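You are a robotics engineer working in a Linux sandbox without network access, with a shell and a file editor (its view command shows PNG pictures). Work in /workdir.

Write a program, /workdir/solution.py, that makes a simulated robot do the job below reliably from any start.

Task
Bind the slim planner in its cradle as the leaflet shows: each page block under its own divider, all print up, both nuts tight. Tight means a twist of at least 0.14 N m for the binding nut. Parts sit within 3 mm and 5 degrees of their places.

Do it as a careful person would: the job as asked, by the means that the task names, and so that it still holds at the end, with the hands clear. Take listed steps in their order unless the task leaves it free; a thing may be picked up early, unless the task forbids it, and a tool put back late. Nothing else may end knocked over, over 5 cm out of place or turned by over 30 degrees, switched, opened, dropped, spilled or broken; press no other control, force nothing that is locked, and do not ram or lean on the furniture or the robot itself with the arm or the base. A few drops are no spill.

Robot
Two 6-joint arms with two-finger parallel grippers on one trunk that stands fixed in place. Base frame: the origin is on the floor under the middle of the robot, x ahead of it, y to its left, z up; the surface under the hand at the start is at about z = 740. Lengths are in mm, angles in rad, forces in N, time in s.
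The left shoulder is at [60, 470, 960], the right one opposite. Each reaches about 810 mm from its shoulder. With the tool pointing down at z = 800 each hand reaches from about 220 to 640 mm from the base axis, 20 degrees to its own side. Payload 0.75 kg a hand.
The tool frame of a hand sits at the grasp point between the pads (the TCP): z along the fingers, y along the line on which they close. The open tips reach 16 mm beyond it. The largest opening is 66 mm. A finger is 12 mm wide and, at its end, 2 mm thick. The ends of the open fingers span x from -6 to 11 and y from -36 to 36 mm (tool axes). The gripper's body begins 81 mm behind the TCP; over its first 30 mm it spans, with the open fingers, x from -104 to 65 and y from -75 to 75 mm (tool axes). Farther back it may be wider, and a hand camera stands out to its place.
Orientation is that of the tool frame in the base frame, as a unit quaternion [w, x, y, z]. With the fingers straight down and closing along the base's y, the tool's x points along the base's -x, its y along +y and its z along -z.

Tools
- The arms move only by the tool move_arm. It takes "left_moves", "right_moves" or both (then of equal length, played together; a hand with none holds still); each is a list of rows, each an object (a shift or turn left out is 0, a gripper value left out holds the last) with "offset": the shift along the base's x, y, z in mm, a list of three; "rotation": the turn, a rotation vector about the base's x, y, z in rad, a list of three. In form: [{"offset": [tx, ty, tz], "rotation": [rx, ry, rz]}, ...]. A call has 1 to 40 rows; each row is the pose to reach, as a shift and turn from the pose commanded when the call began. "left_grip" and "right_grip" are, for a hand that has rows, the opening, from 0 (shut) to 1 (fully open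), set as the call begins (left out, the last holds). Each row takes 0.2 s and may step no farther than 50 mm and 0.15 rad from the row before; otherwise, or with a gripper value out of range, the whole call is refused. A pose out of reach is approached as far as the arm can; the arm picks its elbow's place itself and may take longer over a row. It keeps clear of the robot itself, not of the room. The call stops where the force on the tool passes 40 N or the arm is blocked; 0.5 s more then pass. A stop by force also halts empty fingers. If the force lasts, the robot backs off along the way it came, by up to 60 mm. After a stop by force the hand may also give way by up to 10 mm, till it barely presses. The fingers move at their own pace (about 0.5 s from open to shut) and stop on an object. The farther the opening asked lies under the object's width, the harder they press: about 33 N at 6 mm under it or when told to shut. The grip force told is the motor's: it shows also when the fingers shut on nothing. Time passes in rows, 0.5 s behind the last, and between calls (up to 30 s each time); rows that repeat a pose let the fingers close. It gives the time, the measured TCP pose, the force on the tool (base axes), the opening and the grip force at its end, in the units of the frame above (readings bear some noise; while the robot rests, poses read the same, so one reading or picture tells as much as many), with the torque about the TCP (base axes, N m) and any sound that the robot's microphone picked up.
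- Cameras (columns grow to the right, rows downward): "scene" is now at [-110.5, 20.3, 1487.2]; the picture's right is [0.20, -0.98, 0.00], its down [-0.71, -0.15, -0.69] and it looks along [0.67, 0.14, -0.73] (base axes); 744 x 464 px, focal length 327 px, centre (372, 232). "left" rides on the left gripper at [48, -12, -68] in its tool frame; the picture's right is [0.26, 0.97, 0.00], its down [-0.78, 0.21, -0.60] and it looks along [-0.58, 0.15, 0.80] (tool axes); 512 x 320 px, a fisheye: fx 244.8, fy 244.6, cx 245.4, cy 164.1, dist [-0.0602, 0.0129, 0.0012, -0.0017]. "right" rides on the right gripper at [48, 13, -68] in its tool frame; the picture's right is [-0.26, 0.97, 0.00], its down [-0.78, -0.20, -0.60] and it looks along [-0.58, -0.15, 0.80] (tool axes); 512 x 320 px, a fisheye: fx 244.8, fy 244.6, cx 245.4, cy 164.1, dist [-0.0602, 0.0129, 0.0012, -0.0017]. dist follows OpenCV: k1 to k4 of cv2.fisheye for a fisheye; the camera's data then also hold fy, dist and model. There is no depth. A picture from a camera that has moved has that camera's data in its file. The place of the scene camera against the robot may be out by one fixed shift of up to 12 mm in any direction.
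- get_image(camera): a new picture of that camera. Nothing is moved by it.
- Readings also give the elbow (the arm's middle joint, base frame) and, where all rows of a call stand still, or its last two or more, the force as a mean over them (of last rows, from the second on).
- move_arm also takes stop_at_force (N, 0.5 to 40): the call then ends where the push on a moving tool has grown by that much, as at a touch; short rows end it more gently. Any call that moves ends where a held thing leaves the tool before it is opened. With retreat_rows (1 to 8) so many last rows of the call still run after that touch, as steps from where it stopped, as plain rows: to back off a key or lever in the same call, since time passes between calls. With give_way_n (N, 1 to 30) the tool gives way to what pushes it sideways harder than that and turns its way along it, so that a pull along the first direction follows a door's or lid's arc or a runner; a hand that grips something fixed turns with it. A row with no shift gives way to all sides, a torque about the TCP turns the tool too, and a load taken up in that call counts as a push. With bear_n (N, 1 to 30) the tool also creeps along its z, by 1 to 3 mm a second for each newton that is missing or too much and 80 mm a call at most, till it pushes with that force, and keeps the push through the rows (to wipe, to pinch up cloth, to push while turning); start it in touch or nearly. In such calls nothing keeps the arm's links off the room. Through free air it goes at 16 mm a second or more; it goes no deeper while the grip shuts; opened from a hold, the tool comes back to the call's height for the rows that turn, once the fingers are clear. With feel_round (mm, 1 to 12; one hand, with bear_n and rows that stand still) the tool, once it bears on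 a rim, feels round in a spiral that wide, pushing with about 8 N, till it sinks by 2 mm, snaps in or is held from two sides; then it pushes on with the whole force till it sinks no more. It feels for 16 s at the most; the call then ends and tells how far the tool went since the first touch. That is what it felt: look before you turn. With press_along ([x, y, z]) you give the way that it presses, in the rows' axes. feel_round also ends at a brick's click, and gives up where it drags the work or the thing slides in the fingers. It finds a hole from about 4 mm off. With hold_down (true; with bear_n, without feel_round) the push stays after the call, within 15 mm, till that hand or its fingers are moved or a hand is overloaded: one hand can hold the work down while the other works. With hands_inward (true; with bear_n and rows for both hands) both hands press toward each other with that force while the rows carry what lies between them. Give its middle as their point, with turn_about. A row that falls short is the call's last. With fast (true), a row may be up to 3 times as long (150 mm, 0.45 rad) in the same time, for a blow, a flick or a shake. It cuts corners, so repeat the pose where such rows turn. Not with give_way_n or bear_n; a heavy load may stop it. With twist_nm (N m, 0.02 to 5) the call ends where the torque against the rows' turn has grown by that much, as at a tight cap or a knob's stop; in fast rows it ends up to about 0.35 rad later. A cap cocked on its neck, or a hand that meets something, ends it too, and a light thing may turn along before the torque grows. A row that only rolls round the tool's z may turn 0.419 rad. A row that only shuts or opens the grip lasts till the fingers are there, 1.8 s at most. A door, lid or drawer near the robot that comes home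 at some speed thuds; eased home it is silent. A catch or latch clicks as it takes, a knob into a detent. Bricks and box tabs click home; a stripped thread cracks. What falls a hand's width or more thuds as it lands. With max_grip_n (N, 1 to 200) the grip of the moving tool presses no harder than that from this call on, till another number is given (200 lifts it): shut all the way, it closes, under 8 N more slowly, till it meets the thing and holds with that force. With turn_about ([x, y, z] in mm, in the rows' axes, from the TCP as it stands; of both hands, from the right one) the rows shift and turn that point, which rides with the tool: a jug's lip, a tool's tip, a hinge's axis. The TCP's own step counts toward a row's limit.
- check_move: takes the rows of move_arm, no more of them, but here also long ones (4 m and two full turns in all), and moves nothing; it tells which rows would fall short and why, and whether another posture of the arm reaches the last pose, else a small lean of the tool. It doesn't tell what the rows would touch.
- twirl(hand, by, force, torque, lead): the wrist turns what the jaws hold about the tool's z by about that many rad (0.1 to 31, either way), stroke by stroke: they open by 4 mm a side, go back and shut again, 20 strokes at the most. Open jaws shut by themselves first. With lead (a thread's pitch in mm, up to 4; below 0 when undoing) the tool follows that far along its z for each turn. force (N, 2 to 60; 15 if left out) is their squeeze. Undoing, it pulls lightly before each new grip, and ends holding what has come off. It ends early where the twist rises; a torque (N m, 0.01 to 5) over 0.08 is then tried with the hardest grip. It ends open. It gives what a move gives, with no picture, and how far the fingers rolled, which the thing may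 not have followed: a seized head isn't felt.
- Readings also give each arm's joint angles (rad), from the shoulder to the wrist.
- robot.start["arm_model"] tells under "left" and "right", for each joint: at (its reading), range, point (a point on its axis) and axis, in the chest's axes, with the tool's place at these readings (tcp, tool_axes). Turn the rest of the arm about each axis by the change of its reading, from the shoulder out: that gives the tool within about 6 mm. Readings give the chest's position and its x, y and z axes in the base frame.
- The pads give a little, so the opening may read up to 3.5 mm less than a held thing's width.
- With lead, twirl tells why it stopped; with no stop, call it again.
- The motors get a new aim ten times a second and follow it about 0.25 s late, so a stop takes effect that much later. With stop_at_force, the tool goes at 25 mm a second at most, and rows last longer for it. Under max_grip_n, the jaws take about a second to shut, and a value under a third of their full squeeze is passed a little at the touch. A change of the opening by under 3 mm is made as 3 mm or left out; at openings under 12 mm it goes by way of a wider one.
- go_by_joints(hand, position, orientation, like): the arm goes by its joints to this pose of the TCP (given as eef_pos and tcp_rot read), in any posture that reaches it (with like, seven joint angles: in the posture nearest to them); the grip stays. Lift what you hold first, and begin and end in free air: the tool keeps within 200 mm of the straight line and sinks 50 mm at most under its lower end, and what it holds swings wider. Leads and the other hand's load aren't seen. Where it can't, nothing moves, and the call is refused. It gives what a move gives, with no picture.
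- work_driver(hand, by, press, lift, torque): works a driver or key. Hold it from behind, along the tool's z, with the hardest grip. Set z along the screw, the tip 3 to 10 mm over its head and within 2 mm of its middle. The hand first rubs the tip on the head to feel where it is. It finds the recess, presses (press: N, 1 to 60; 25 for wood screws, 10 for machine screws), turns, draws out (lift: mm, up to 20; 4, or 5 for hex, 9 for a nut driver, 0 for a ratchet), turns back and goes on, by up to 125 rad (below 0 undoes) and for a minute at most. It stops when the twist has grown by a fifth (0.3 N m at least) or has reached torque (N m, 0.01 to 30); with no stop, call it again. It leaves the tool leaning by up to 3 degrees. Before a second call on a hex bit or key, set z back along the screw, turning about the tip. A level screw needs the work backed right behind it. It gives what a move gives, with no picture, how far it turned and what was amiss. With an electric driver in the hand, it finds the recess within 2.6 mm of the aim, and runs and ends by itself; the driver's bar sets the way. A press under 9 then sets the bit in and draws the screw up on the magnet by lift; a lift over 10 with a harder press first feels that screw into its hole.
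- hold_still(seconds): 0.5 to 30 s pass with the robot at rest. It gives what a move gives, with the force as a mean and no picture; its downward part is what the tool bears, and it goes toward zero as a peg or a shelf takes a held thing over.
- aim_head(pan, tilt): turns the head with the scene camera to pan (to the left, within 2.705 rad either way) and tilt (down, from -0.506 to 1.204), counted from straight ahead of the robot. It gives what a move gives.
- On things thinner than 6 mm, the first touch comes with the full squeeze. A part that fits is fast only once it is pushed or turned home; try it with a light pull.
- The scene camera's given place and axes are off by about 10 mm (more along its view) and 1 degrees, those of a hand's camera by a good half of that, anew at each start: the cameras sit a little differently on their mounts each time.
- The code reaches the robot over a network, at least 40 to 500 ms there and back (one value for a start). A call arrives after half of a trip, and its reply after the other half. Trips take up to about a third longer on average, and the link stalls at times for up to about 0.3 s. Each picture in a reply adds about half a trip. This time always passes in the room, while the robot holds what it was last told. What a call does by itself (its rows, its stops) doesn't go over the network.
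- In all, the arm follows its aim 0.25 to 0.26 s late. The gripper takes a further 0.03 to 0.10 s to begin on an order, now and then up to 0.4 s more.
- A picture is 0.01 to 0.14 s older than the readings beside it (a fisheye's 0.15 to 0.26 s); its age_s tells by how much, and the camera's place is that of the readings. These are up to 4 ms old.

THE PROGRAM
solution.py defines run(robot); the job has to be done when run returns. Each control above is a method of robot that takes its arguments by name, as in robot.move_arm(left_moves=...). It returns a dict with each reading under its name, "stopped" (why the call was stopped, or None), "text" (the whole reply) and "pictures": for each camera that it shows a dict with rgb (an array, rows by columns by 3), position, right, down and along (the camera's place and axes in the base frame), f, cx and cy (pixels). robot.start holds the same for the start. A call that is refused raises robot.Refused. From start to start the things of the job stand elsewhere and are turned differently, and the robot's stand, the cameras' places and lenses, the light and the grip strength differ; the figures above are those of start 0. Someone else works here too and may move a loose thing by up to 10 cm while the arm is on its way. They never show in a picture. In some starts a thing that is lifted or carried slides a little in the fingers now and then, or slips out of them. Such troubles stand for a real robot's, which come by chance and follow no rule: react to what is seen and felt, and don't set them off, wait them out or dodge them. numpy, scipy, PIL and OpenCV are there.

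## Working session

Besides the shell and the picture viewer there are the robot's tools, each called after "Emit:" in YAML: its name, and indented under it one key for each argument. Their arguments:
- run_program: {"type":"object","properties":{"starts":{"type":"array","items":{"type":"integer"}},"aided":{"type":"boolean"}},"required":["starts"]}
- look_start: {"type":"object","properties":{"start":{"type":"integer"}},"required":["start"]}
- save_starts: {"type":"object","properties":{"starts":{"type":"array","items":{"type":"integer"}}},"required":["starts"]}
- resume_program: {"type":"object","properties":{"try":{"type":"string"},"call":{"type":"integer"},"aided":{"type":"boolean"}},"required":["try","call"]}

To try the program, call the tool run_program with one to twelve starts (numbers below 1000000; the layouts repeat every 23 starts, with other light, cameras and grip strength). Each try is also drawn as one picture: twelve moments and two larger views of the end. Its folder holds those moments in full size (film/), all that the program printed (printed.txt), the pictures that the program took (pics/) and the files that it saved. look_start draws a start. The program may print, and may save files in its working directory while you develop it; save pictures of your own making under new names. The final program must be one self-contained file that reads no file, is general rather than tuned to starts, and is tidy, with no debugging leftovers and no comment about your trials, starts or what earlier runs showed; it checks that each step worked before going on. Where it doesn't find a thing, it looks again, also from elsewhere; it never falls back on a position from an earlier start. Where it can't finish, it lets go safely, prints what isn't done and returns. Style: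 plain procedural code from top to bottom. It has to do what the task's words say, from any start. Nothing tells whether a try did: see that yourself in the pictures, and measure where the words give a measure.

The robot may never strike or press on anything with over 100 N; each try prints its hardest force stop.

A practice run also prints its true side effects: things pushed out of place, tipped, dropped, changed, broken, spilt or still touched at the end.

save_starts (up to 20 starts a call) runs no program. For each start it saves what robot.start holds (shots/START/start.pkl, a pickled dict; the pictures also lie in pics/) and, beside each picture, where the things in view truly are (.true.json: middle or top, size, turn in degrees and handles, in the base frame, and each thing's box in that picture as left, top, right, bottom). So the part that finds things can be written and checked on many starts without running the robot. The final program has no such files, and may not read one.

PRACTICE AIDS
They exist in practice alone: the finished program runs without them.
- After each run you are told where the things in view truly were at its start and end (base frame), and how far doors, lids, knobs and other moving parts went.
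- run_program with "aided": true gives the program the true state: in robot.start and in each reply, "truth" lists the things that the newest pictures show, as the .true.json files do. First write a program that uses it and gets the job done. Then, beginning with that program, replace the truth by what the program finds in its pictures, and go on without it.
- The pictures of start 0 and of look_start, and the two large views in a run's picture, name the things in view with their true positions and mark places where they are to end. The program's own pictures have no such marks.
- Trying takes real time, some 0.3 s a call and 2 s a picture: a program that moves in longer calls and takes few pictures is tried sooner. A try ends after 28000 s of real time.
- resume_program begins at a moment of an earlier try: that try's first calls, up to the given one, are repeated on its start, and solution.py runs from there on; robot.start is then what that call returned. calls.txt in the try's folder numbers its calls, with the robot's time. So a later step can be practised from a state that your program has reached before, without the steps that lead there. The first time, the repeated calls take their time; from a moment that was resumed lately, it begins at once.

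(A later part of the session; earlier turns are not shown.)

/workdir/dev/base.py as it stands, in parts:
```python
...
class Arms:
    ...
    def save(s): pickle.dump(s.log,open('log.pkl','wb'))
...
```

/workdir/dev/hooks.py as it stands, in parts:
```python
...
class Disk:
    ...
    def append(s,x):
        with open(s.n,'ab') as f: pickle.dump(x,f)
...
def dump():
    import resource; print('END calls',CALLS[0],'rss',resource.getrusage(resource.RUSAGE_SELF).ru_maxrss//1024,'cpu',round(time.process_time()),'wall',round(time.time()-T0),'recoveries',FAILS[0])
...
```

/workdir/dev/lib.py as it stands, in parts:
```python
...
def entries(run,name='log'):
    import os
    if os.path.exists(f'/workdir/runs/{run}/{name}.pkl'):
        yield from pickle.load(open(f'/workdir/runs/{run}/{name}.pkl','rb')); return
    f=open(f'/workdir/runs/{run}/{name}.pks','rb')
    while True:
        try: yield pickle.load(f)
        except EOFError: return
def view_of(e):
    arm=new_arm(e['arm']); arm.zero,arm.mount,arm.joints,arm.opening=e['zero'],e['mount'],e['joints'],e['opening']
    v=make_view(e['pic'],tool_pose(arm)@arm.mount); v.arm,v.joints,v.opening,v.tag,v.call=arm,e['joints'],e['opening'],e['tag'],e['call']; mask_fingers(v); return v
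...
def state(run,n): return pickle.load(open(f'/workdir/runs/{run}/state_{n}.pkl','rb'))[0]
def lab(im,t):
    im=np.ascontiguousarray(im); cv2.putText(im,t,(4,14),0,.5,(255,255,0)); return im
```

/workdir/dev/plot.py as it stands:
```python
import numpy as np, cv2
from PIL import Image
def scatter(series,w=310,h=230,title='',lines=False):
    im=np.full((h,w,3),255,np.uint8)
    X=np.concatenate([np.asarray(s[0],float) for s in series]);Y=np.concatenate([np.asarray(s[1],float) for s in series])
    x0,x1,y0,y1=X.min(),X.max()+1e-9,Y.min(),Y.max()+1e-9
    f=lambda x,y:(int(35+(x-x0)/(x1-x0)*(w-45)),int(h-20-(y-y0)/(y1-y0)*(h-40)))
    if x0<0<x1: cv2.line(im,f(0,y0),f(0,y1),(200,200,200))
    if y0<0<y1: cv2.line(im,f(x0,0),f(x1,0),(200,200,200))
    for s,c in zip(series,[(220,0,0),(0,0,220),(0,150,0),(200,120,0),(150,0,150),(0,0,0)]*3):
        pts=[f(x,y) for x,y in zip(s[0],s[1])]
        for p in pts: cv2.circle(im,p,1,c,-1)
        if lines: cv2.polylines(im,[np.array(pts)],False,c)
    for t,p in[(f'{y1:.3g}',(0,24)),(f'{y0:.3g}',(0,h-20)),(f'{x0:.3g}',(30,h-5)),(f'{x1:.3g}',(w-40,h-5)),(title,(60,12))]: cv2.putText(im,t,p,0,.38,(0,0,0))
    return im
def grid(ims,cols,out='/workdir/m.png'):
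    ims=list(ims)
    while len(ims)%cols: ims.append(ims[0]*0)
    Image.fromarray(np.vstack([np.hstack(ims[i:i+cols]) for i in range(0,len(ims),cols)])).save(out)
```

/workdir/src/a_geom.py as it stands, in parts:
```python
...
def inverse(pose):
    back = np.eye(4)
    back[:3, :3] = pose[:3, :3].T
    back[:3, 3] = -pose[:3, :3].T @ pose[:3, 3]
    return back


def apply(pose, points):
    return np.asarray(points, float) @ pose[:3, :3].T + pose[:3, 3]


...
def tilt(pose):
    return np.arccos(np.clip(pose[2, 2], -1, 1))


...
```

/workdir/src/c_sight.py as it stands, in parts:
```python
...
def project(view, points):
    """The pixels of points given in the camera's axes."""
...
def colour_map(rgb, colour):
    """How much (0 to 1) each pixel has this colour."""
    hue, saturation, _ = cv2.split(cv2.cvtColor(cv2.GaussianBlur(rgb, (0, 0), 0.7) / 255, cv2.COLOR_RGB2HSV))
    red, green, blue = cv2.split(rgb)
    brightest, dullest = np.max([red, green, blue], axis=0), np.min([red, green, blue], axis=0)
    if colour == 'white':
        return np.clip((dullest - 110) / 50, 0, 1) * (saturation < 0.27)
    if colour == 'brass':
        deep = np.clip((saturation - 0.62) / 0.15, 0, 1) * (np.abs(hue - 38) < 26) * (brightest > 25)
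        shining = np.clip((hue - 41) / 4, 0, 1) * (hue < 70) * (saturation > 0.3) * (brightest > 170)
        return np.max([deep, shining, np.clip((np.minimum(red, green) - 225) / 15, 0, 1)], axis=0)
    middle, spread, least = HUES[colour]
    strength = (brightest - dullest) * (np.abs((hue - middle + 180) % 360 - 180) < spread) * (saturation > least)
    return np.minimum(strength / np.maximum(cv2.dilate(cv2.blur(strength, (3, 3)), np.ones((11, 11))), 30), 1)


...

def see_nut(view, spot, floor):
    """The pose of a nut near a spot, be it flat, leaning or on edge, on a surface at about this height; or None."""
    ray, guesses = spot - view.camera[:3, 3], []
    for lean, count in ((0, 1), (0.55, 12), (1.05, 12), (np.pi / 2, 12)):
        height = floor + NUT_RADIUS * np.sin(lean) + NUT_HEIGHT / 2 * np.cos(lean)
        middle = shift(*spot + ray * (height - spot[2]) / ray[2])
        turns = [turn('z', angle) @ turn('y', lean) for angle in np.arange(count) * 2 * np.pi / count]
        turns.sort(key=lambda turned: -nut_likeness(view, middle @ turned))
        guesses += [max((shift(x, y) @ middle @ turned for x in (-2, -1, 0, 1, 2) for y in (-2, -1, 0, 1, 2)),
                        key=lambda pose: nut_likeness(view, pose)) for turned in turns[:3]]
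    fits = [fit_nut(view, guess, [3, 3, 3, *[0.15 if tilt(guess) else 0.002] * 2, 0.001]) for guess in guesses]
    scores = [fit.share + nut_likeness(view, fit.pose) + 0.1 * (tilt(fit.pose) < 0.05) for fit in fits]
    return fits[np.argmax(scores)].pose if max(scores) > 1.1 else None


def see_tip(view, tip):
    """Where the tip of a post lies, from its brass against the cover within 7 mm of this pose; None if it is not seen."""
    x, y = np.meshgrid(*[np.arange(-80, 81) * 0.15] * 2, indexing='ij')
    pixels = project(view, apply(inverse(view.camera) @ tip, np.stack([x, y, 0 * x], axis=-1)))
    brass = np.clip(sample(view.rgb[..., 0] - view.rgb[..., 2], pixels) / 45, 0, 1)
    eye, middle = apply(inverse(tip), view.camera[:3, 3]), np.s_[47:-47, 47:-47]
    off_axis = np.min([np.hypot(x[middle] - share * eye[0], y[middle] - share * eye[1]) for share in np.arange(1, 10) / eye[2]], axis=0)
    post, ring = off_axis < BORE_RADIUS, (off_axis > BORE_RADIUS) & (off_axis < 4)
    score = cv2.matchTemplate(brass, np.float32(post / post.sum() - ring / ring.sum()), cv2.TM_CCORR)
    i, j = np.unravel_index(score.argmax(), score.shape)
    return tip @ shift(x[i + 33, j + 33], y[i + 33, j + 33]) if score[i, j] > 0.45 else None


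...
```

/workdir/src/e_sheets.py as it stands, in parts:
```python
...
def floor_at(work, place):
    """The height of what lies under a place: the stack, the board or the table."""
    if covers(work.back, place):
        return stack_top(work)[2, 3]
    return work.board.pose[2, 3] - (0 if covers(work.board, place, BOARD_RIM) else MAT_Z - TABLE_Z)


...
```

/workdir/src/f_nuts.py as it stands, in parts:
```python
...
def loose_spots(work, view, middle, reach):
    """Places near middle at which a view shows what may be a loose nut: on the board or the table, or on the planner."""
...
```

```bash
cd /workdir && cat src/f_nuts.py
```

```text
# ---------------------------------------------------------------- putting the nuts on

NUT_OPENING, NUT_GRIP_N, CARRY_PITCH = 31, 22, 0.58
LEAD_IN = 5.0


def off_posts(work, places):
    return np.all([np.linalg.norm((places - post)[..., :2], axis=-1) > 6 for post in apply(work.back.pose, work.back.holes)], axis=0)


def loose_spots(work, view, middle, reach):
    """Places near middle at which a view shows what may be a loose nut: on the board or the table, or on the planner."""
    def beside(places):
        rays = (view.camera[:3, 3] - places) / (view.camera[2, 3] - places[..., 2:])
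        return near_board(work, places) & ~np.any([covers(work.back, places + height * rays, 8) for height in (0, 30, 60)], axis=0)

    def on_top(places):
        return covers(work.back, places) & off_posts(work, places)

    return [spot for floor, allowed in ((work.board.pose, beside), (stack_top(work), on_top))
            for spot in brass_spots(view, np.r_[middle[:2], floor[2, 3] + NUT_HEIGHT / 2], reach, allowed)[:4]]


def nut_near(work, view, middle, reach):
    """The pose of a loose nut within reach of middle, with its z pointing up and its x downhill; or None."""
    see_mat(view, work.board)
    note_nuts(work, view)
    for spot in loose_spots(work, view, middle, reach):
        for floor in dict.fromkeys(floor_at(work, spot + [x, y, 0]) for x, y in ((0, 0), (8, -8), (-8, 8), (8, 8))):
            pose = see_nut(view, spot, floor)
            if pose is not None and off_posts(work, pose[:3, 3]):
                axis = pose[:3, 2] * np.sign(pose[2, 2])
                lean = np.arccos(min(axis[2], 1))
                return shift(*pose[:3, 3]) @ turn('z', np.arctan2(axis[1], axis[0])) @ turn('y', lean * (lean > 0.15))
    return None


def find_nut(work):
    """Looks for a loose nut from the head and then closely; failing that, all over the board with the hands' cameras."""
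    middle = work.board.pose[:3, 3]
    spots = (spot for view in head_views(work) for spot in loose_spots(work, view, middle, 500))
    for spot in itertools.chain(spots, (middle + [x, y, 0] for y in (-360, -240, -120, 120, 240, 360) for x in (-80, 100))):
        for view in close_views(work, shift(*spot)):
            nut = nut_near(work, view, spot, 90)
            if nut is not None:
                return nut
    raise Trouble('a nut is not to be found')


def nut_grips(work, nut):
    """Ways to take a nut across its knurl with a level closing line, as (pitch, mm off its middle, the tool's pose in its axes).

    With a pitch of CARRY_PITCH against its axis it can go straight to a post; with the others it is first laid flat."""
    depth = 13.5 - 0.6 * (NUT_RADIUS * np.sin(tilt(nut)) + NUT_HEIGHT / 2 * (np.cos(tilt(nut)) - 1))
    faces = (np.eye(4), turn('y', np.pi)) if tilt(nut) > 1.2 else (np.eye(4),)
    for pitch, face, angle in itertools.product((CARRY_PITCH, 0.3, 0, -0.3, -0.6, -1.0, 1.0), faces, np.arange(36) * np.pi / 18):
        grip = face @ turn('z', angle) @ leaning(pitch)
        tool = nut @ grip
        if abs(tool[2, 1]) < 0.12 and abs(tool[2, 0]) < 0.6 and tool[2, 2] < 0:
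            for aside in (0,) if pitch == CARRY_PITCH else (0, 2.5, -2.5):
                yield pitch, aside, grip @ shift(2.9 * tool[2, 0] - 3.7 + aside, 0, -0.8 * abs(aside * tool[2, 0]) - depth)


def plan_nut(work, nut):
    """The arm, pitch and grip to take a nut with: of those with the best pitch, the one that leaves most room."""
    things = [thing for thing in obstacles(work) if np.linalg.norm((thing.pose - nut)[:2, 3]) > 17 or thing.length > 24]
    things.append(box(work.board.pose @ shift(z=-1), MAT_LENGTH + 2 * BOARD_RIM, MAT_WIDTH + 2 * BOARD_RIM))
    things = [thing for thing in things if not (covers(thing, nut[:3, 3], -3) and thing.pose[2, 3] < nut[2, 3] + 2)]
    for pitch, grips in itertools.groupby(nut_grips(work, nut), key=lambda way: way[0]):
        ways = [(room_for(arm, nut @ grip, things) - 0.4 * abs(aside), arm, grip) for _, aside, grip in grips for arm in work.arms
                if all(in_reach(arm, shift(z=z) @ nut @ grip, 0.08) for z in (0, 30)) and is_clear(nut @ grip, NUT_OPENING, things)]
        if ways:
            _, arm, grip = max(ways, key=lambda way: way[0])
            return arm, pitch, grip
    raise Trouble('no grip reaches a nut')


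def room_for(arm, tool, things):
    """A mark for how much a pose can be missed by, with the fingers still clear and the joints within their range."""
    misses_clear = [is_clear(shift(*size * spoke) @ tool, NUT_OPENING, things) for size in (3, 6) for spoke in SPOKES[::7]]
    joints = joints_for(arm, tool)
    return sum(misses_clear) + 4 * min(np.min(joints - JOINT_LOW), np.min(JOINT_HIGH - joints), 0.4) - 0.3 * abs(joints[3])


def approach_nut(work):
    """Brings an open hand just over a loose nut, wherever that lies now. Gives the arm, the nut's pose, the pitch and the grip."""
    nut = None
    for _ in range(8):
        nut = find_nut(work) if nut is None else nut
        arm, pitch, grip = plan_nut(work, nut)
        tool = nut @ grip
        open_hand(arm, NUT_OPENING + 16)
        hover(work, arm, shift(z=32) @ tool)
        for height in (14, None):
            before, nut = nut, nut_near(work, look(arm), nut[:3, 3], 20)
            if nut is None or np.linalg.norm(nut[:3, 3] - before[:3, 3]) > 8 or abs(nut[:3, 2] @ before[:3, 2]) < 0.98:
                break
            tool = shift(*nut[:3, 3] - before[:3, 3]) @ tool
            if height is None:
                return arm, nut, pitch, tool
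            open_hand(arm, NUT_OPENING)
            travel(arm, shift(z=height) @ tool)
            settle(arm, shift(z=height) @ tool, (1.2, 3, 0.02, 0.05))
    raise Trouble('a nut does not stay in place')


def checked_nut(arm, held, view):
    """The pose of the held nut in the tool's axes. Seen along its bore, it shows a tilt only if that is large."""
    slips = [shift(x, 0, z) @ turn('y', pitch) for pitch in (0, -0.3, 0.3, -0.6, 0.6) for x in (0, -3, 3) for z in (0, -3)]
    fit = fit_nut(view, tool_pose(arm) @ held, [2, 0.5, 2, 0.001, 0.001, 0.001])
    if fit.share < 0.85:
        fit = max([fit] + [fit_nut(view, tool_pose(arm) @ held @ slip, [2, 0.5, 2, 0.02, 0.1, 0.001]) for slip in slips],
                  key=lambda fit: fit.share)
    if not 15 < arm.opening < 22 or fit.share < 0.5:
        raise Trouble('the nut slipped out')
    return inverse(tool_pose(arm)) @ fit.pose


def take_nut(arm, nut, pitch, tool):
    """Grips the nut under the hand and lifts it. Gives its pose in the tool's axes, with its x toward the camera's side."""
    travel(arm, tool)
    settle(arm, tool, (1.0, 0.8, 0.015, 0.05))
    close_hand(arm, NUT_GRIP_N)
    held = shift(*apply(inverse(tool_pose(arm)), nut[:3, 3]) * [1, 0, 1]) @ inverse(leaning(pitch))
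    rise(arm, tool_pose(arm)[2, 3] + 25)
    return checked_nut(arm, held, look(arm))


def lay_flat(work, arm, held, pitch):
    """Lays the held nut down flat on a free patch of the board that the arm reaches well."""
    things = obstacles(work) + work.nuts
    places = [work.board.pose[:3, 3] + [x, arm.side * y, 0] for x in (40, 20, 60, 0) for y in (250, 170, 300, 210)]
    for place, angle in itertools.product(places, (0.5, -0.5, 0.9, -0.9)):
        tool = turn('z', bearing(arm, shift(*place)) + angle + np.pi * (pitch < 0)) @ leaning(np.clip(pitch, -0.6, 0.6))
        rest_tilt = tilt(tool @ held)
        height = NUT_RADIUS * np.sin(rest_tilt) + NUT_HEIGHT / 2 * np.cos(rest_tilt) + 1
        tool = shift(*place + [0, 0, height] - (tool @ held)[:3, 3]) @ tool
        if in_reach(arm, tool) and is_clear(tool, NUT_OPENING, things) and not any(covers(thing, place, 24) for thing in things):
            hover(work, arm, shift(z=20) @ tool)
            travel(arm, tool, step=6)
            settle(arm, tool, (3, 1.2, 0.03, 0.1))
            open_hand(arm, NUT_OPENING)
            return rise(arm)
    raise Trouble('there is no room to lay a nut down')


def dip(arm, held, touch):
    """Lines the held nut up over the pose touch and lowers it lightly past that. Gives its hold, and a view of it."""
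    above = up_the_arc(arm, touch, 5)
    travel(arm, shift(z=18) @ above @ inverse(held), step=8)
    travel(arm, shift(z=2) @ above @ inverse(held), step=4)
    for _ in range(3):
        settle(arm, above, (0.35, 1.5, 0.025, 0.1), held, 25, on_arc=True)
        before, held = held, checked_nut(arm, held, look(arm))
        if np.linalg.norm((tool_pose(arm) @ (held - before))[:2, 3]) < 0.4:
            break
    lower_by_shoulder(arm, (tool_pose(arm) @ held - touch)[2, 3] + LEAD_IN + 2)
    view = look(arm)
    return checked_nut(arm, held, view), view


def carry_turn(arm, tip):
    return turn('z', bearing(arm, tip) + 0.45 * arm.side)


def start_on_post(work, arm, held, tip):
    """Dips the held nut over a post, at slightly different places, until the tip is in its bore; then lets go."""
    for x, y in ((0, 0), (-1.2, 0), (1.2, 0), (0, -1.1), (0, 1.1), (-2.3, 0), (2.3, 0)):
        touch = tip @ carry_turn(arm, tip) @ shift(x, y, NUT_HEIGHT / 2)
        if not in_reach(arm, shift(z=25) @ touch @ inverse(held), 0.06) or not 0.2 < np.pi - tilt(held) < 0.85:
            raise Trouble('the nut has slid in the fingers')
        hover(work, arm, shift(z=30) @ touch @ inverse(held))
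        held, view = dip(arm, checked_nut(arm, held, look(arm)), touch)
        nut = tool_pose(arm) @ held
        sunk = (touch - nut)[2, 3]
        if DEBUG: print('   dip', (x, y), (nut - tip)[:3, 3], round(tip_in_bore(view, nut), 2), held[:3, 3], round(np.degrees(tilt(nut))))
        if sunk > (1.2 if tip_in_bore(view, nut) > 0.6 else 3.5) and np.linalg.norm((tip - nut)[:2, 3]) < 3:
            return open_hand(arm, NUT_OPENING)
        lower_by_shoulder(arm, -12)
    raise Trouble('the nut does not go onto the post')


def nut_on_post(view, tip):
    """The middle of the nut that a view shows on a post, or None."""
    guesses = [tip @ shift(x, y, z) for z in (1, -4) for x, y in ((0, 0), (2, 0), (-2, 0), (0, 2), (0, -2))]
    fit = max((fit_nut(view, guess, [1.5, 1.5, 2, 0.002, 0.002, 0.001]) for guess in guesses), key=lambda fit: fit.share)
    off = fit.pose[:3, 3] - tip[:3, 3]
    if DEBUG: print('   on post', off.round(1), round(fit.share, 2), round(nut_likeness(view, fit.pose), 2))
    return shift(*fit.pose[:3, 3]) if fit.share > 0.55 and nut_likeness(view, fit.pose) > 0.4 and np.hypot(*off[:2]) < 4.5 else None


def bare_tip(work, arm, post):
    """The tip of a post as seen from where this hand brings a nut to it, or None if a nut is on it."""
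    tip = tip_of(arm, post)
    open_hand(arm, NUT_OPENING + 16)
    for height in (26, 50, 36):
        hover(work, arm, tip @ carry_turn(arm, tip) @ shift(z=height) @ leaning(CARRY_PITCH) @ shift(-2, 0, -13))
        view = look(arm)
        if nut_on_post(view, tip) is not None:
            return None
        if see_tip(view, tip) is not None:
            return see_tip(view, tip)
    follow_planner(work, arm)
    raise Trouble('a post is not to be seen')


def put_nut_on(work, post):
    """Fetches a loose nut and sets it on a post, unless one is there."""
    arm = work.arms[1]
    for _ in range(TRIES):
        try:
            tip, seen_by = bare_tip(work, arm, post), arm
            if tip is None:
                return
            arm, nut, pitch, tool = approach_nut(work)
            if pitch != CARRY_PITCH:
                lay_flat(work, arm, take_nut(arm, nut, pitch, tool), pitch)
            elif arm is seen_by:
                start_on_post(work, arm, take_nut(arm, nut, pitch, tool), tip)
        except Trouble as trouble:
            recover(work, trouble)
    raise Trouble('a nut could not be put on its post')


# ---------------------------------------------------------------- tightening the nuts
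# No hand reaches the far post with its fingers upright. So the fingers lean, and swing round the post with the nut between them.

TURN_PITCH, TURN_POINT = 0.6, (4.5, 0.0, 15.0)
TURN_GRIP_N, TIGHT_NM, RUN_DOWN = 25, 0.21, 36.0


def turning_pose(arm, nut, angle):
    return nut @ turn('z', bearing(arm, nut) + np.pi + angle) @ leaning(-TURN_PITCH) @ shift(*np.negative(TURN_POINT))


def widest_swing(arm, nut):
    """How far the hand can swing round a nut to either side."""
    return max((swing for swing in np.arange(0, 1.26, 0.05)
                if all(in_reach(arm, turning_pose(arm, nut @ shift(z=z), side * swing), 0.17) for side in (-1, 1) for z in (-6, 20))), default=0)


def swing_round(arm, nut, start, end, wait=0, **grip):
    """Swings the hand round a nut, after waiting some rows for the fingers. The aims depend on the nut alone, so swings repeat closely."""
    angles = np.linspace(start, end, int(abs(end - start) / 0.135) + 2)
    path = [joints_within_reach(arm, turning_pose(arm, nut, angle)) for angle in angles]
    send(arm, [arm.aim] * wait + aims_along(arm, path, 0.83), **grip)


def twists_on_swing(arm, nut, swing, stops, **first):
    """Swings the hand clockwise round a nut. Gives the twist (N m) about the post as read at so many stops on the way."""
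    twists, angles = [], np.linspace(swing, -swing, stops + 1)
    for start, end in zip(angles, angles[1:]):
        swing_round(arm, nut, start, end, **({} if twists else first))
        twists.append(-np.dot(arm.reply[arm.name + '_wrist_torque'], tool_pose(arm)[:3, 2]) / np.cos(TURN_PITCH))
    return np.array(twists)


def stroke(arm, nut, swing, force, stops):
    """Grips the nut and turns it by one swing, bearing down so as not to lift the planner; lets go and swings back. Gives the twists."""
    settle(arm, turning_pose(arm, nut, swing), (2.5, 2.5, 0.05, 0.2))
    twists = twists_on_swing(arm, shift(z=-2.5) @ nut, swing, stops, wait=4, **grip_order(arm, 0, force))
    if not 15 < arm.opening < 22:
        raise Trouble('the fingers missed the nut')
    swing_round(arm, nut, -swing, swing, wait=2 if stops == 1 else 5, **grip_order(arm, NUT_OPENING))
    return twists


def screw_down(work, post):
    """Runs the nut on a post down and turns it until it slips in the fingers at a twist well over what counts as tight."""
    arm = max(work.arms, key=lambda arm: widest_swing(arm, tip_of(arm, work.back.holes[1])))
    follow_planner(work, arm)
    tip = tip_of(arm, post)
    swing, nut, peaks = widest_swing(arm, tip), shift(z=-2) @ tip, []
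    open_hand(arm, NUT_OPENING)
    hover(work, arm, shift(z=20) @ turning_pose(arm, tip, swing))
    idle = np.median(twists_on_swing(arm, shift(z=20) @ tip, swing, 5))
    swing_round(arm, shift(z=20) @ tip, -swing, swing)
    for count in range(int(RUN_DOWN / swing) + 6):
        if count % 2 == 0:
            seen = nut_on_post(look(arm), at_height(nut, tip[2, 3]))
            nut = nut if seen is None else seen
        if count == 0:
            travel(arm, shift(z=2) @ turning_pose(arm, nut, swing), step=6)
            settle(arm, turning_pose(arm, nut, swing), (1.2, 1.3, 0.025, 0.1), tries=15)
        nearly_down = peaks or nut[2, 3] < tip[2, 3] - 3.8 or 2 * swing * count > RUN_DOWN
        twists = stroke(arm, nut, swing, TURN_GRIP_N + 6 * (len(peaks) > 2), int(swing / 0.085) if nearly_down or count == 0 else 1) - idle
        if DEBUG: print('   stroke', count, round(idle, 2), twists.max().round(2), end=';')
        peaks += [twists.max()] * int(twists.max() > 0.7 * TIGHT_NM)
        if np.sum(np.greater(peaks, TIGHT_NM)) >= 2:
            break
    else:
        raise Trouble('a nut does not get tight')
    seen = nut_on_post(look(arm), at_height(nut, tip[2, 3]))
    rise(arm)
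    if (nut if seen is None else seen)[2, 3] > tip[2, 3] - 1.2:
        raise Trouble('a nut binds before it is down on the cover')
```

```bash
cd /workdir && cat dev/t35.py; cat dev/t34.py; cat dev/show.py; sed -n '/STATE 729/,$p' runs/039_start15/trace.txt | cut -c1-220 | head -60
```

```text
exec(open('/workdir/dev/lib.py').read())
run='039_start15'; w=state(run,729)
print([n.pose[:3,3] for n in w.nuts], w.board.pose[:3,3])
ims=[]
for e in entries(run):
    if 729<=e['call']<=830:
        if e['kind']=='scene':
            p=e['pic']; camera = shift(*p['position']); camera[:3, :3] = Rotation.from_matrix(np.c_[p['right'], p['down'], p['along']]).as_matrix()
            v=make_view(p,w.head_fix@camera); sp=loose_spots(w,v,w.board.pose[:3,3],500); print(e['call'],'scene',sp)
            u=project(v,apply(inverse(v.camera),np.array([481,-392,749.]))).astype(int)
            c=v.rgb[u[1]-20:u[1]+20,u[0]-32:u[0]+32]; b=v.brass[u[1]-20:u[1]+20,u[0]-32:u[0]+32]
            ims.append(lab(cv2.resize(np.hstack([c,np.dstack([b*255]*3)]).astype(np.uint8),(512,320),interpolation=cv2.INTER_NEAREST),str(e['call'])))
        else:
            v=view_of(e); print(e['call'],e['tag'],v.camera[:3,3]); ims.append(lab(draw(v,[]),str(e['call'])))
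ims=ims[:12]; ims+=[ims[0]*0]*(-len(ims)%4)
Image.fromarray(cv2.resize(np.vstack([np.hstack(ims[i:i+4]) for i in range(0,len(ims),4)]),None,fx=.75,fy=.75,interpolation=cv2.INTER_AREA)).save('m.png')
exec(open('/workdir/dev/lib.py').read())
run='039_start17'; w=state(run,173); sh=w.loose[0]; arm=w.arms[0]
def six(p):
    g=gap(p,np.eye(4)); return np.r_[g[:3],np.degrees(g[3:])]
vs=load_views(run,182,233); held=inverse(edge_grips(sh,9)[0]); ims=[]
for v in vs:
    t=tool_pose(v.arm); fit=fit_sheet(v,sh,t@held,IN_HAND,(7,4,3,2)); held=inverse(t)@fit.pose
    print(v.call,six(inverse(held)).round(2),round(fit.share,2),round(fit.holes,2),'holes-posts',(apply(fit.pose,sh.holes-[0,0,2])-np.array([tip_of(arm,p)[:3,3] for p in w.back.holes])).ravel().round(1))
    ims.append(lab(ortho(v,fit.pose,85,38,4.4,sh.points),str(v.call)))
Image.fromarray(np.vstack([np.hstack(ims[i:i+2]) for i in (0,2,4)])).save('m.png')
exec(open('/workdir/dev/lib.py').read())
# usage: show.py run first last cols scale [tag filter]
run,a,b,cols,k=sys.argv[1],int(sys.argv[2]),int(sys.argv[3]),int(sys.argv[4]),float(sys.argv[5])
L=[e for e in entries(run) if e['kind']=='view' and a<=e['call']<=b and (len(sys.argv)<7 or any(t in e['tag'] for t in sys.argv[6:]))]
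print(len(L))
grid([lab(cv2.resize(e['pic']['rgb'][::-1,::-1],None,fx=k,fy=k,interpolation=cv2.INTER_AREA if k<1 else cv2.INTER_CUBIC),f"{e['call']} {e['tag']}") for e in L[:30]],cols)
STATE 729 (1732s) nut -50.0
   on post [ 0.1 -1.5 -3.9] 0.38 -0.39
  [804] find_nut [614.41 -70.84 756.5   47.1   47.53 -80.2 ]
[804] Trying again: no grip reaches a nut.
   on post [ 0.1 -1.8 -0.1] 0.36 -0.43
  [824] find_nut [ 515.07 -211.94  757.03  125.75    0.3  -128.52]
  [839] find_nut [ 515.   -211.02  759.3  -126.05    0.27  128.25]
  [854] find_nut [ 514.92 -210.99  758.87  125.49    0.29 -128.78]
  [869] find_nut [ 515.09 -210.39  760.56  125.95    0.   -128.59]
  [884] find_nut [ 515.07 -210.37  760.48  126.15    0.08 -128.32]
  [899] find_nut [ 514.86 -211.58  758.05 -125.95    0.15  128.46]
  [914] find_nut [ 514.92 -210.75  759.26 -125.88    0.08  128.59]
  [929] find_nut [ 515.09 -210.81  759.17  125.91    0.11 -128.54]
[935] Trying again: a nut does not stay in place.
   on post [-0.3 -1.4 -3.1] 0.4 -0.39
  [1077] find_nut [513.46 133.21 756.4   -0.4   69.43   0.58]
[1077] Trying again: no grip reaches a nut.
   on post [-0.6 -1.5 -3.6] 0.38 -0.37
  [1097] find_nut [ 515.1  -211.59  758.84 -125.83    0.43  128.33]
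  [1112] find_nut [ 515.11 -211.56  758.98 -125.76    0.09  128.7 ]
  [1127] find_nut [ 514.95 -211.62  759.18 -125.85    0.21  128.5 ]
  [1265] find_nut [512.92 297.65 756.73  -0.26  69.14   0.38]
  [1343] find_nut [629.51 -69.64 758.64  46.6   47.3  -80.04]
[1343] Trying again: no grip reaches a nut.
   on post [ 1.1 -1.4  0.6] 0.36 -0.4
  [1379] find_nut [511.95 297.38 758.79  -0.31  68.9    0.45]
  [1455] find_nut [614.9  -72.09 754.28  46.54  47.56 -79.65]
[1455] Trying again: no grip reaches a nut.
   on post [-0.8 -1.1  1.4] 0.33 -0.35
  [1536] find_nut [623.9  -69.58 757.88  46.99  47.45 -80.21]
[1536] ABORT no grip reaches a nut
END calls 1536 rss 221 cpu 123 wall 3286 recoveries 6
```

```bash
cd /workdir && cat > dev/t36.py <<'E'
exec(open('/workdir/dev/lib.py').read())
run='039_start15'; w=state(run,729)
ims=[]
for e in entries(run):
    if e['kind']=='view' and e['call'] in (788,795,804,824,839,1077,1265,1343):
        v=view_of(e)
        tgt={788:[481,-392,750],795:[481,-392,750],804:[614,-71,756],824:[515,-212,757],839:[515,-211,759],1077:[513,133,756],1265:[513,297,756],1343:[629,-70,758]}[e['call']]
        u=project(v,apply(inverse(v.camera),np.array(tgt,float))).astype(int)
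        u=np.clip(u,[40,40],[472,280])
        c=v.rgb[u[1]-40:u[1]+40,u[0]-40:u[0]+40]; b=v.brass[u[1]-40:u[1]+40,u[0]-40:u[0]+40]
        ims.append(lab(cv2.resize(np.hstack([c,np.dstack([b*255]*3)]).astype(np.uint8),(480,240),interpolation=cv2.INTER_NEAREST),str(e['call'])))
print(len(ims))
ims+=[ims[0]*0]*(-len(ims)%3)
Image.fromarray(np.vstack([np.hstack(ims[i:i+3]) for i in range(0,len(ims),3)])).save('m.png')
E
python3 dev/t36.py
```

```text
8
```

View /workdir/m.png

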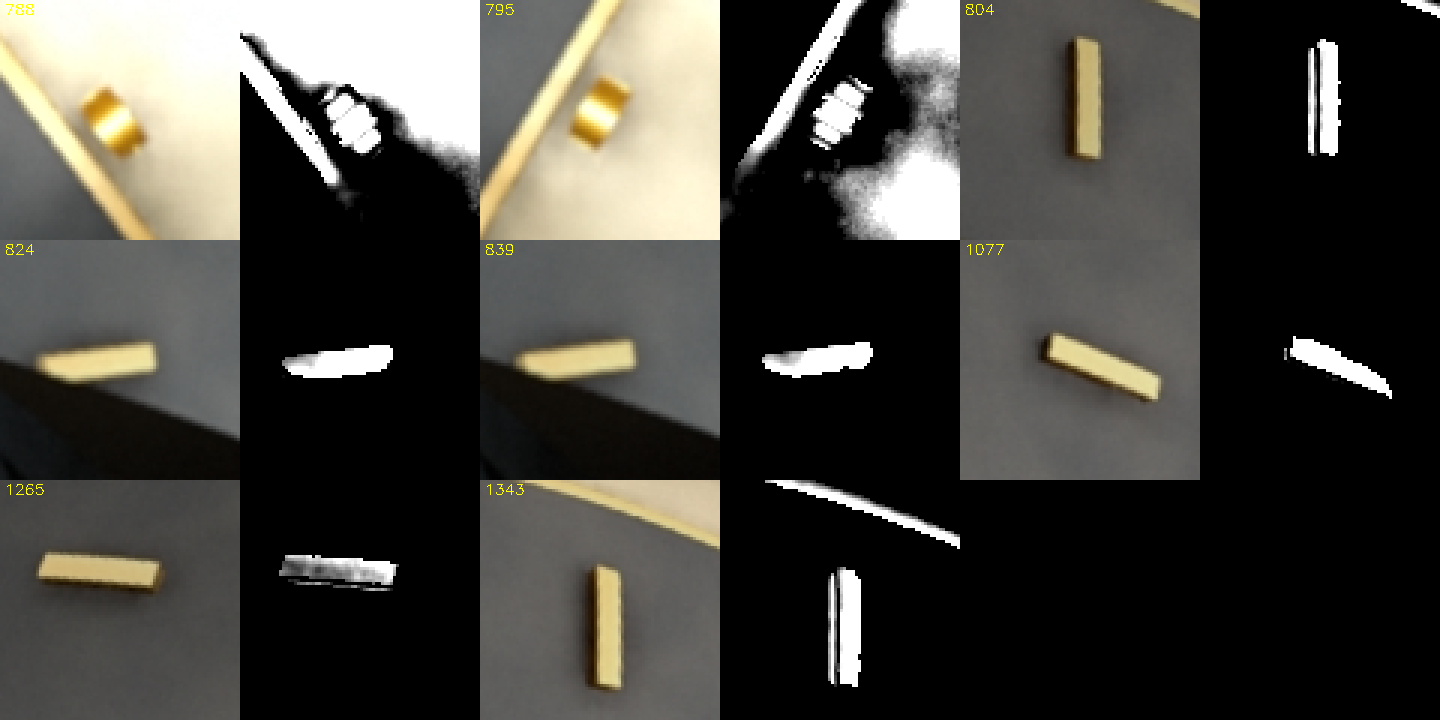

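```bash
cd /workdir && ls runs | tr '\n' ' ' ; ls shots; python3 - <<'E'
import json,glob
for s in range(23):
    f=glob.glob(f'/workdir/shots/{s}/pics/*scene*.true.json')
    if not f: print(s,'none'); continue
    t=json.load(open(f[0])); t=t if isinstance(t,list) else t.get('things',t)
    print(s,[(x['centre'],x.get('tilt')) for x in t if 'nut' in x['name']])
E
```

```text
009_start0 009_start1 009_start2 009_start3 009_start6 016_start0 017_start0 030_start0 031_start0 032_start0 033_start0 034_start1 034_start6 035_start6 036_start1 036_start11 036_start13 036_start15 036_start19 036_start2 036_start3 036_start4 036_start5 036_start6 037_start0 037_start1 037_start13 037_start3 037_start5 037_start6 038_start3 038_start5 038_start6 039_start10 039_start12 039_start14 039_start15 039_start16 039_start17 039_start18 039_start19 039_start4 039_start7 039_start8 039_start9 0
1
10
11
12
13
14
15
16
17
18
19
2
23
24
25
26
27
28
29
3
30
31
32
33
34
35
36
37
38
39
4
40
41
42
5
6
7
8
9
0 [([674.0, -305.0, 754.0], 0), ([579.0, -237.0, 754.0], 0)]
1 [([690.0, -309.0, 745.0], 0), ([519.0, -358.0, 754.0], 0)]
2 [([648.0, -253.0, 754.0], 0)]
3 [([628.0, -333.0, 754.0], 0)]
4 [([685.0, -305.0, 745.0], 0), ([645.0, -360.0, 754.0], 0)]
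5 [([668.0, -295.0, 754.0], 0), ([593.0, -393.0, 745.0], 0)]
6 [([653.0, -390.0, 749.0], 29), ([494.0, -394.0, 749.0], 90)]
7 [([594.0, -236.0, 754.0], 0), ([584.0, -325.0, 754.0], 0)]
8 [([579.0, -235.0, 754.0], 0), ([503.0, -372.0, 754.0], 0)]
9 [([645.0, -298.0, 754.0], 0), ([528.0, -362.0, 754.0], 0)]
10 [([587.0, -226.0, 754.0], 0), ([514.0, -360.0, 754.0], 0)]
11 [([466.0, -395.0, 745.0], 0), ([588.0, -394.0, 745.0], 0)]
12 [([599.0, -395.0, 745.0], 0), ([502.0, -374.0, 754.0], 0)]
13 [([686.0, -229.0, 749.0], 90), ([474.0, -364.0, 754.0], 0)]
14 [([624.0, -370.0, 754.0], 0), ([578.0, -393.0, 745.0], 0)]
15 [([641.0, -285.0, 754.0], 0), ([481.0, -392.0, 749.0], 90)]
16 [([517.0, -365.0, 754.0], 0), ([590.0, -321.0, 754.0], 0)]
17 [([603.0, -240.0, 754.0], 0), ([581.0, -368.0, 754.0], 0)]
18 [([665.0, -245.0, 754.0], 0), ([501.0, -374.0, 754.0], 0)]
19 [([659.0, -318.0, 754.0], 0), ([562.0, -392.0, 749.0], 90)]
20 none
21 none
22 none
```

```bash
cd /workdir && cat > dev/nutset.py <<'E'
# collects hand views that show a loose nut (true place at the start) or none, for testing the nut finder
exec(open('/workdir/dev/lib.py').read())
import json,os
out=[]
for run in sorted(os.listdir('runs')):
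    if run[:3] not in ('036','037','039'): continue
    s=int(run.split('start')[1])
    t=json.load(open(glob.glob(f'/workdir/shots/{s}/pics/*scene*.true.json')[0])); t=t if isinstance(t,list) else t.get('things',t)
    nuts=[(x['centre'],x.get('tilt')) for x in t if 'nut' in x['name']]
    sts=sorted(int(f.split('_')[-1][:-4]) for f in glob.glob(f'runs/{run}/state_*.pkl'))
    n=0
    for e in entries(run):
        if e['kind']=='view' and e['tag'] in('find_nut','approach_nut') and n<(60 if run=='039_start15' else 12):
            st=max([c for c in sts if c<=e['call']],default=None)
            if st is None: continue
            n+=1; out.append(dict(run=run,e=e,state=st,nuts=nuts))
        if e['kind']=='scene' and e['tag'] in('find_nut','approach_nut'):
            st=max([c for c in sts if c<=e['call']],default=None)
            if st is not None and sum(o['run']==run and o['state']==st and o['e']['kind']=='scene' for o in out)<1: out.append(dict(run=run,e=e,state=st,nuts=nuts))
    print(run,n,end='; ')
pickle.dump(out,open('nutset.pkl','wb')); print(len(out))
E
python3 dev/nutset.py; ls -la nutset.pkl; df -h /workdir | tail -1
```

```text
036_start1 6; 036_start11 0; 036_start13 9; 036_start15 0; 036_start19 0; 036_start2 0; 036_start3 6; 036_start4 0; 036_start5 8; 036_start6 12; /dev/vda        252G  4.7G   77G   6% /Traceback (most recent call last):
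  File "/workdir/dev/nutset.py", line 12, in <module>
    for e in entries(run):
             ~~~~~~~^^^^^
  File "<string>", line 33, in entries
FileNotFoundError: [Errno 2] No such file or directory: '/workdir/runs/037_start0/log.pks'
ls: cannot access 'nutset.pkl': No such file or directory
```

```bash
cd /workdir && sed -i "s|    if run\[:3\] not in ('036','037','039'): continue|    if run[:3] not in ('036','037','039') or not os.path.exists(f'runs/{run}/log.pks'): continue|" dev/nutset.py && python3 dev/nutset.py; ls -la nutset.pkl
cat > dev/t37.py <<'E'
exec(open('/workdir/dev/lib.py').read())
D=pickle.load(open('nutset.pkl','rb'))
ims=[]; seen={}
for d in D:
    e=d['e']
    if e['kind']!='view': continue
    key=(d['run'],d['state'])
    v=None
    for c,t in d['nuts']:
        k=(d['run'].split('_')[1],tuple(c))
        if seen.get(k,0)>=2: continue
        v=v or view_of(e)
        if np.linalg.norm(v.camera[:2,3]-c[:2])>110: continue
        u=project(v,apply(inverse(v.camera),np.array(c,float))).astype(int)
        if not(36<u[0]<476 and 36<u[1]<284) or v.clear[u[1],u[0]]<1: continue
        cr=v.rgb[u[1]-36:u[1]+36,u[0]-36:u[0]+36]; b=v.brass[u[1]-36:u[1]+36,u[0]-36:u[0]+36]
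        if b.mean()<.03: continue
        seen[k]=seen.get(k,0)+1
        ims.append(lab(cv2.resize(np.hstack([cr,np.dstack([b*255]*3)]).astype(np.uint8),(216,108),interpolation=cv2.INTER_AREA),k[0][5:]+' '+str(e['call'])))
print(len(ims))
ims+=[ims[0]*0]*(-len(ims)%7)
Image.fromarray(np.vstack([np.hstack(ims[i:i+7]) for i in range(0,len(ims),7)])).save('m.png')
E
python3 dev/t37.py
```

```text
036_start1 6; 036_start11 0; 036_start13 9; 036_start15 0; 036_start19 0; 036_start2 0; 036_start3 6; 036_start4 0; 036_start5 8; 036_start6 12; 039_start10 12; 039_start12 6; 039_start14 9; 039_start15 60; 039_start16 0; 039_start17 0; 039_start18 12; 039_start19 12; 039_start4 6; 039_start7 6; 039_start8 6; 039_start9 6; 206
-rw-r--r-- 1 agent agent 117770473 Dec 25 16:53 nutset.pkl
52
```

View /workdir/m.png

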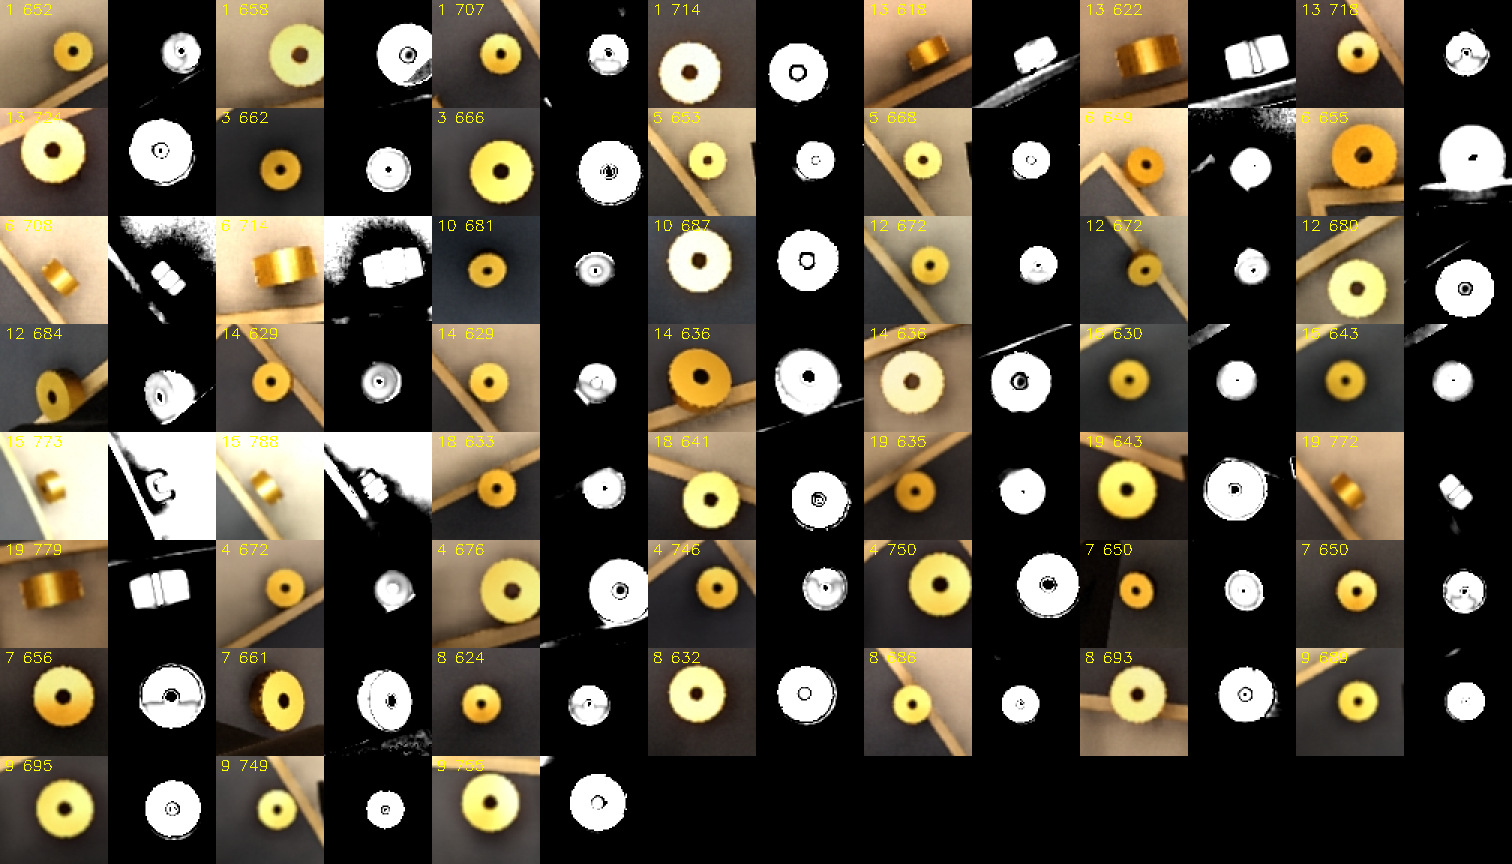

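```bash
cd /workdir && cp -r src src_bak_039 && python3 - <<'E'
import re
p='src/c_sight.py'; s=open(p).read()
s=s.replace("""        return np.max([deep, shining, np.clip((np.minimum(red, green) - 225) / 15, 0, 1)], axis=0)
""","""        glare = np.minimum(red, green)
        around = cv2.resize(cv2.medianBlur(np.uint8(glare[::4, ::4]), 31), glare.shape[::-1])
        return np.max([deep, shining, np.clip((glare - np.maximum(around + 40.0, 225)) / 15, 0, 1)], axis=0)
""")
open(p,'w').write(s)
E
cat > dev/t38.py <<'E'
exec(open('/workdir/dev/lib.py').read())
D=pickle.load(open('nutset.pkl','rb'))
src=open('src/c_sight.py').read(); a=src.index('def see_nut'); b=src.index('def see_tip')
exec(src[a:b].replace('def see_nut','def see_nut2').replace("return fits[np.argmax(scores)].pose if max(scores) > 1.1 else None","return fits[np.argmax(scores)], max(scores)"))
R=[]
for d in D:
    e=d['e']; w=state(d['run'],d['state'])
    if e['kind']!='view': continue
    v=view_of(e)
    for spot in loose_spots(w,v,v.camera[:3,3],110):
        fit,sc=see_nut2(v,spot,floor_at(w,spot))
        dist=min(np.hypot(*(fit.pose[:2,3]-c[:2])) for c,t in d['nuts'])
        u=project(v,apply(inverse(v.camera),fit.pose[:3,3])).astype(int); u=np.clip(u,40,[472,280])
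        R.append((sc,fit.share,dist,np.degrees(tilt(fit.pose)),d['run'][-2:].strip('t'),e['call'],np.hstack([v.rgb[u[1]-40:u[1]+40,u[0]-40:u[0]+40],np.dstack([v.brass[u[1]-40:u[1]+40,u[0]-40:u[0]+40]*255]*3)]).astype(np.uint8),fit.pose[:3,3]))
pickle.dump(R,open('r38.pkl','wb'))
T=[r for r in R if r[2]<9]; F=[r for r in R if r[2]>=9]
print(len(T),len(F)); print(np.percentile([r[0] for r in T],[0,5,10,25,50,100]))
T.sort(key=lambda r:r[0]); F.sort(key=lambda r:-r[0])
ims=[lab(cv2.resize(r[6],(216,108)),f'{r[4]}/{r[5]} {r[0]:.2f} {r[1]:.2f} t{r[3]:.0f}') for r in T[:21]+F[:42]]
ims+=[ims[0]*0]*(-len(ims)%7)
Image.fromarray(np.vstack([np.hstack(ims[i:i+7]) for i in range(0,len(ims),7)])).save('m.png')
E
time python3 dev/t38.py
```

```text
107 424
[0.77 1.09 1.38 1.79 1.99 2.08]
real	1m23.074s
user	1m22.912s
sys	0m0.392s
```

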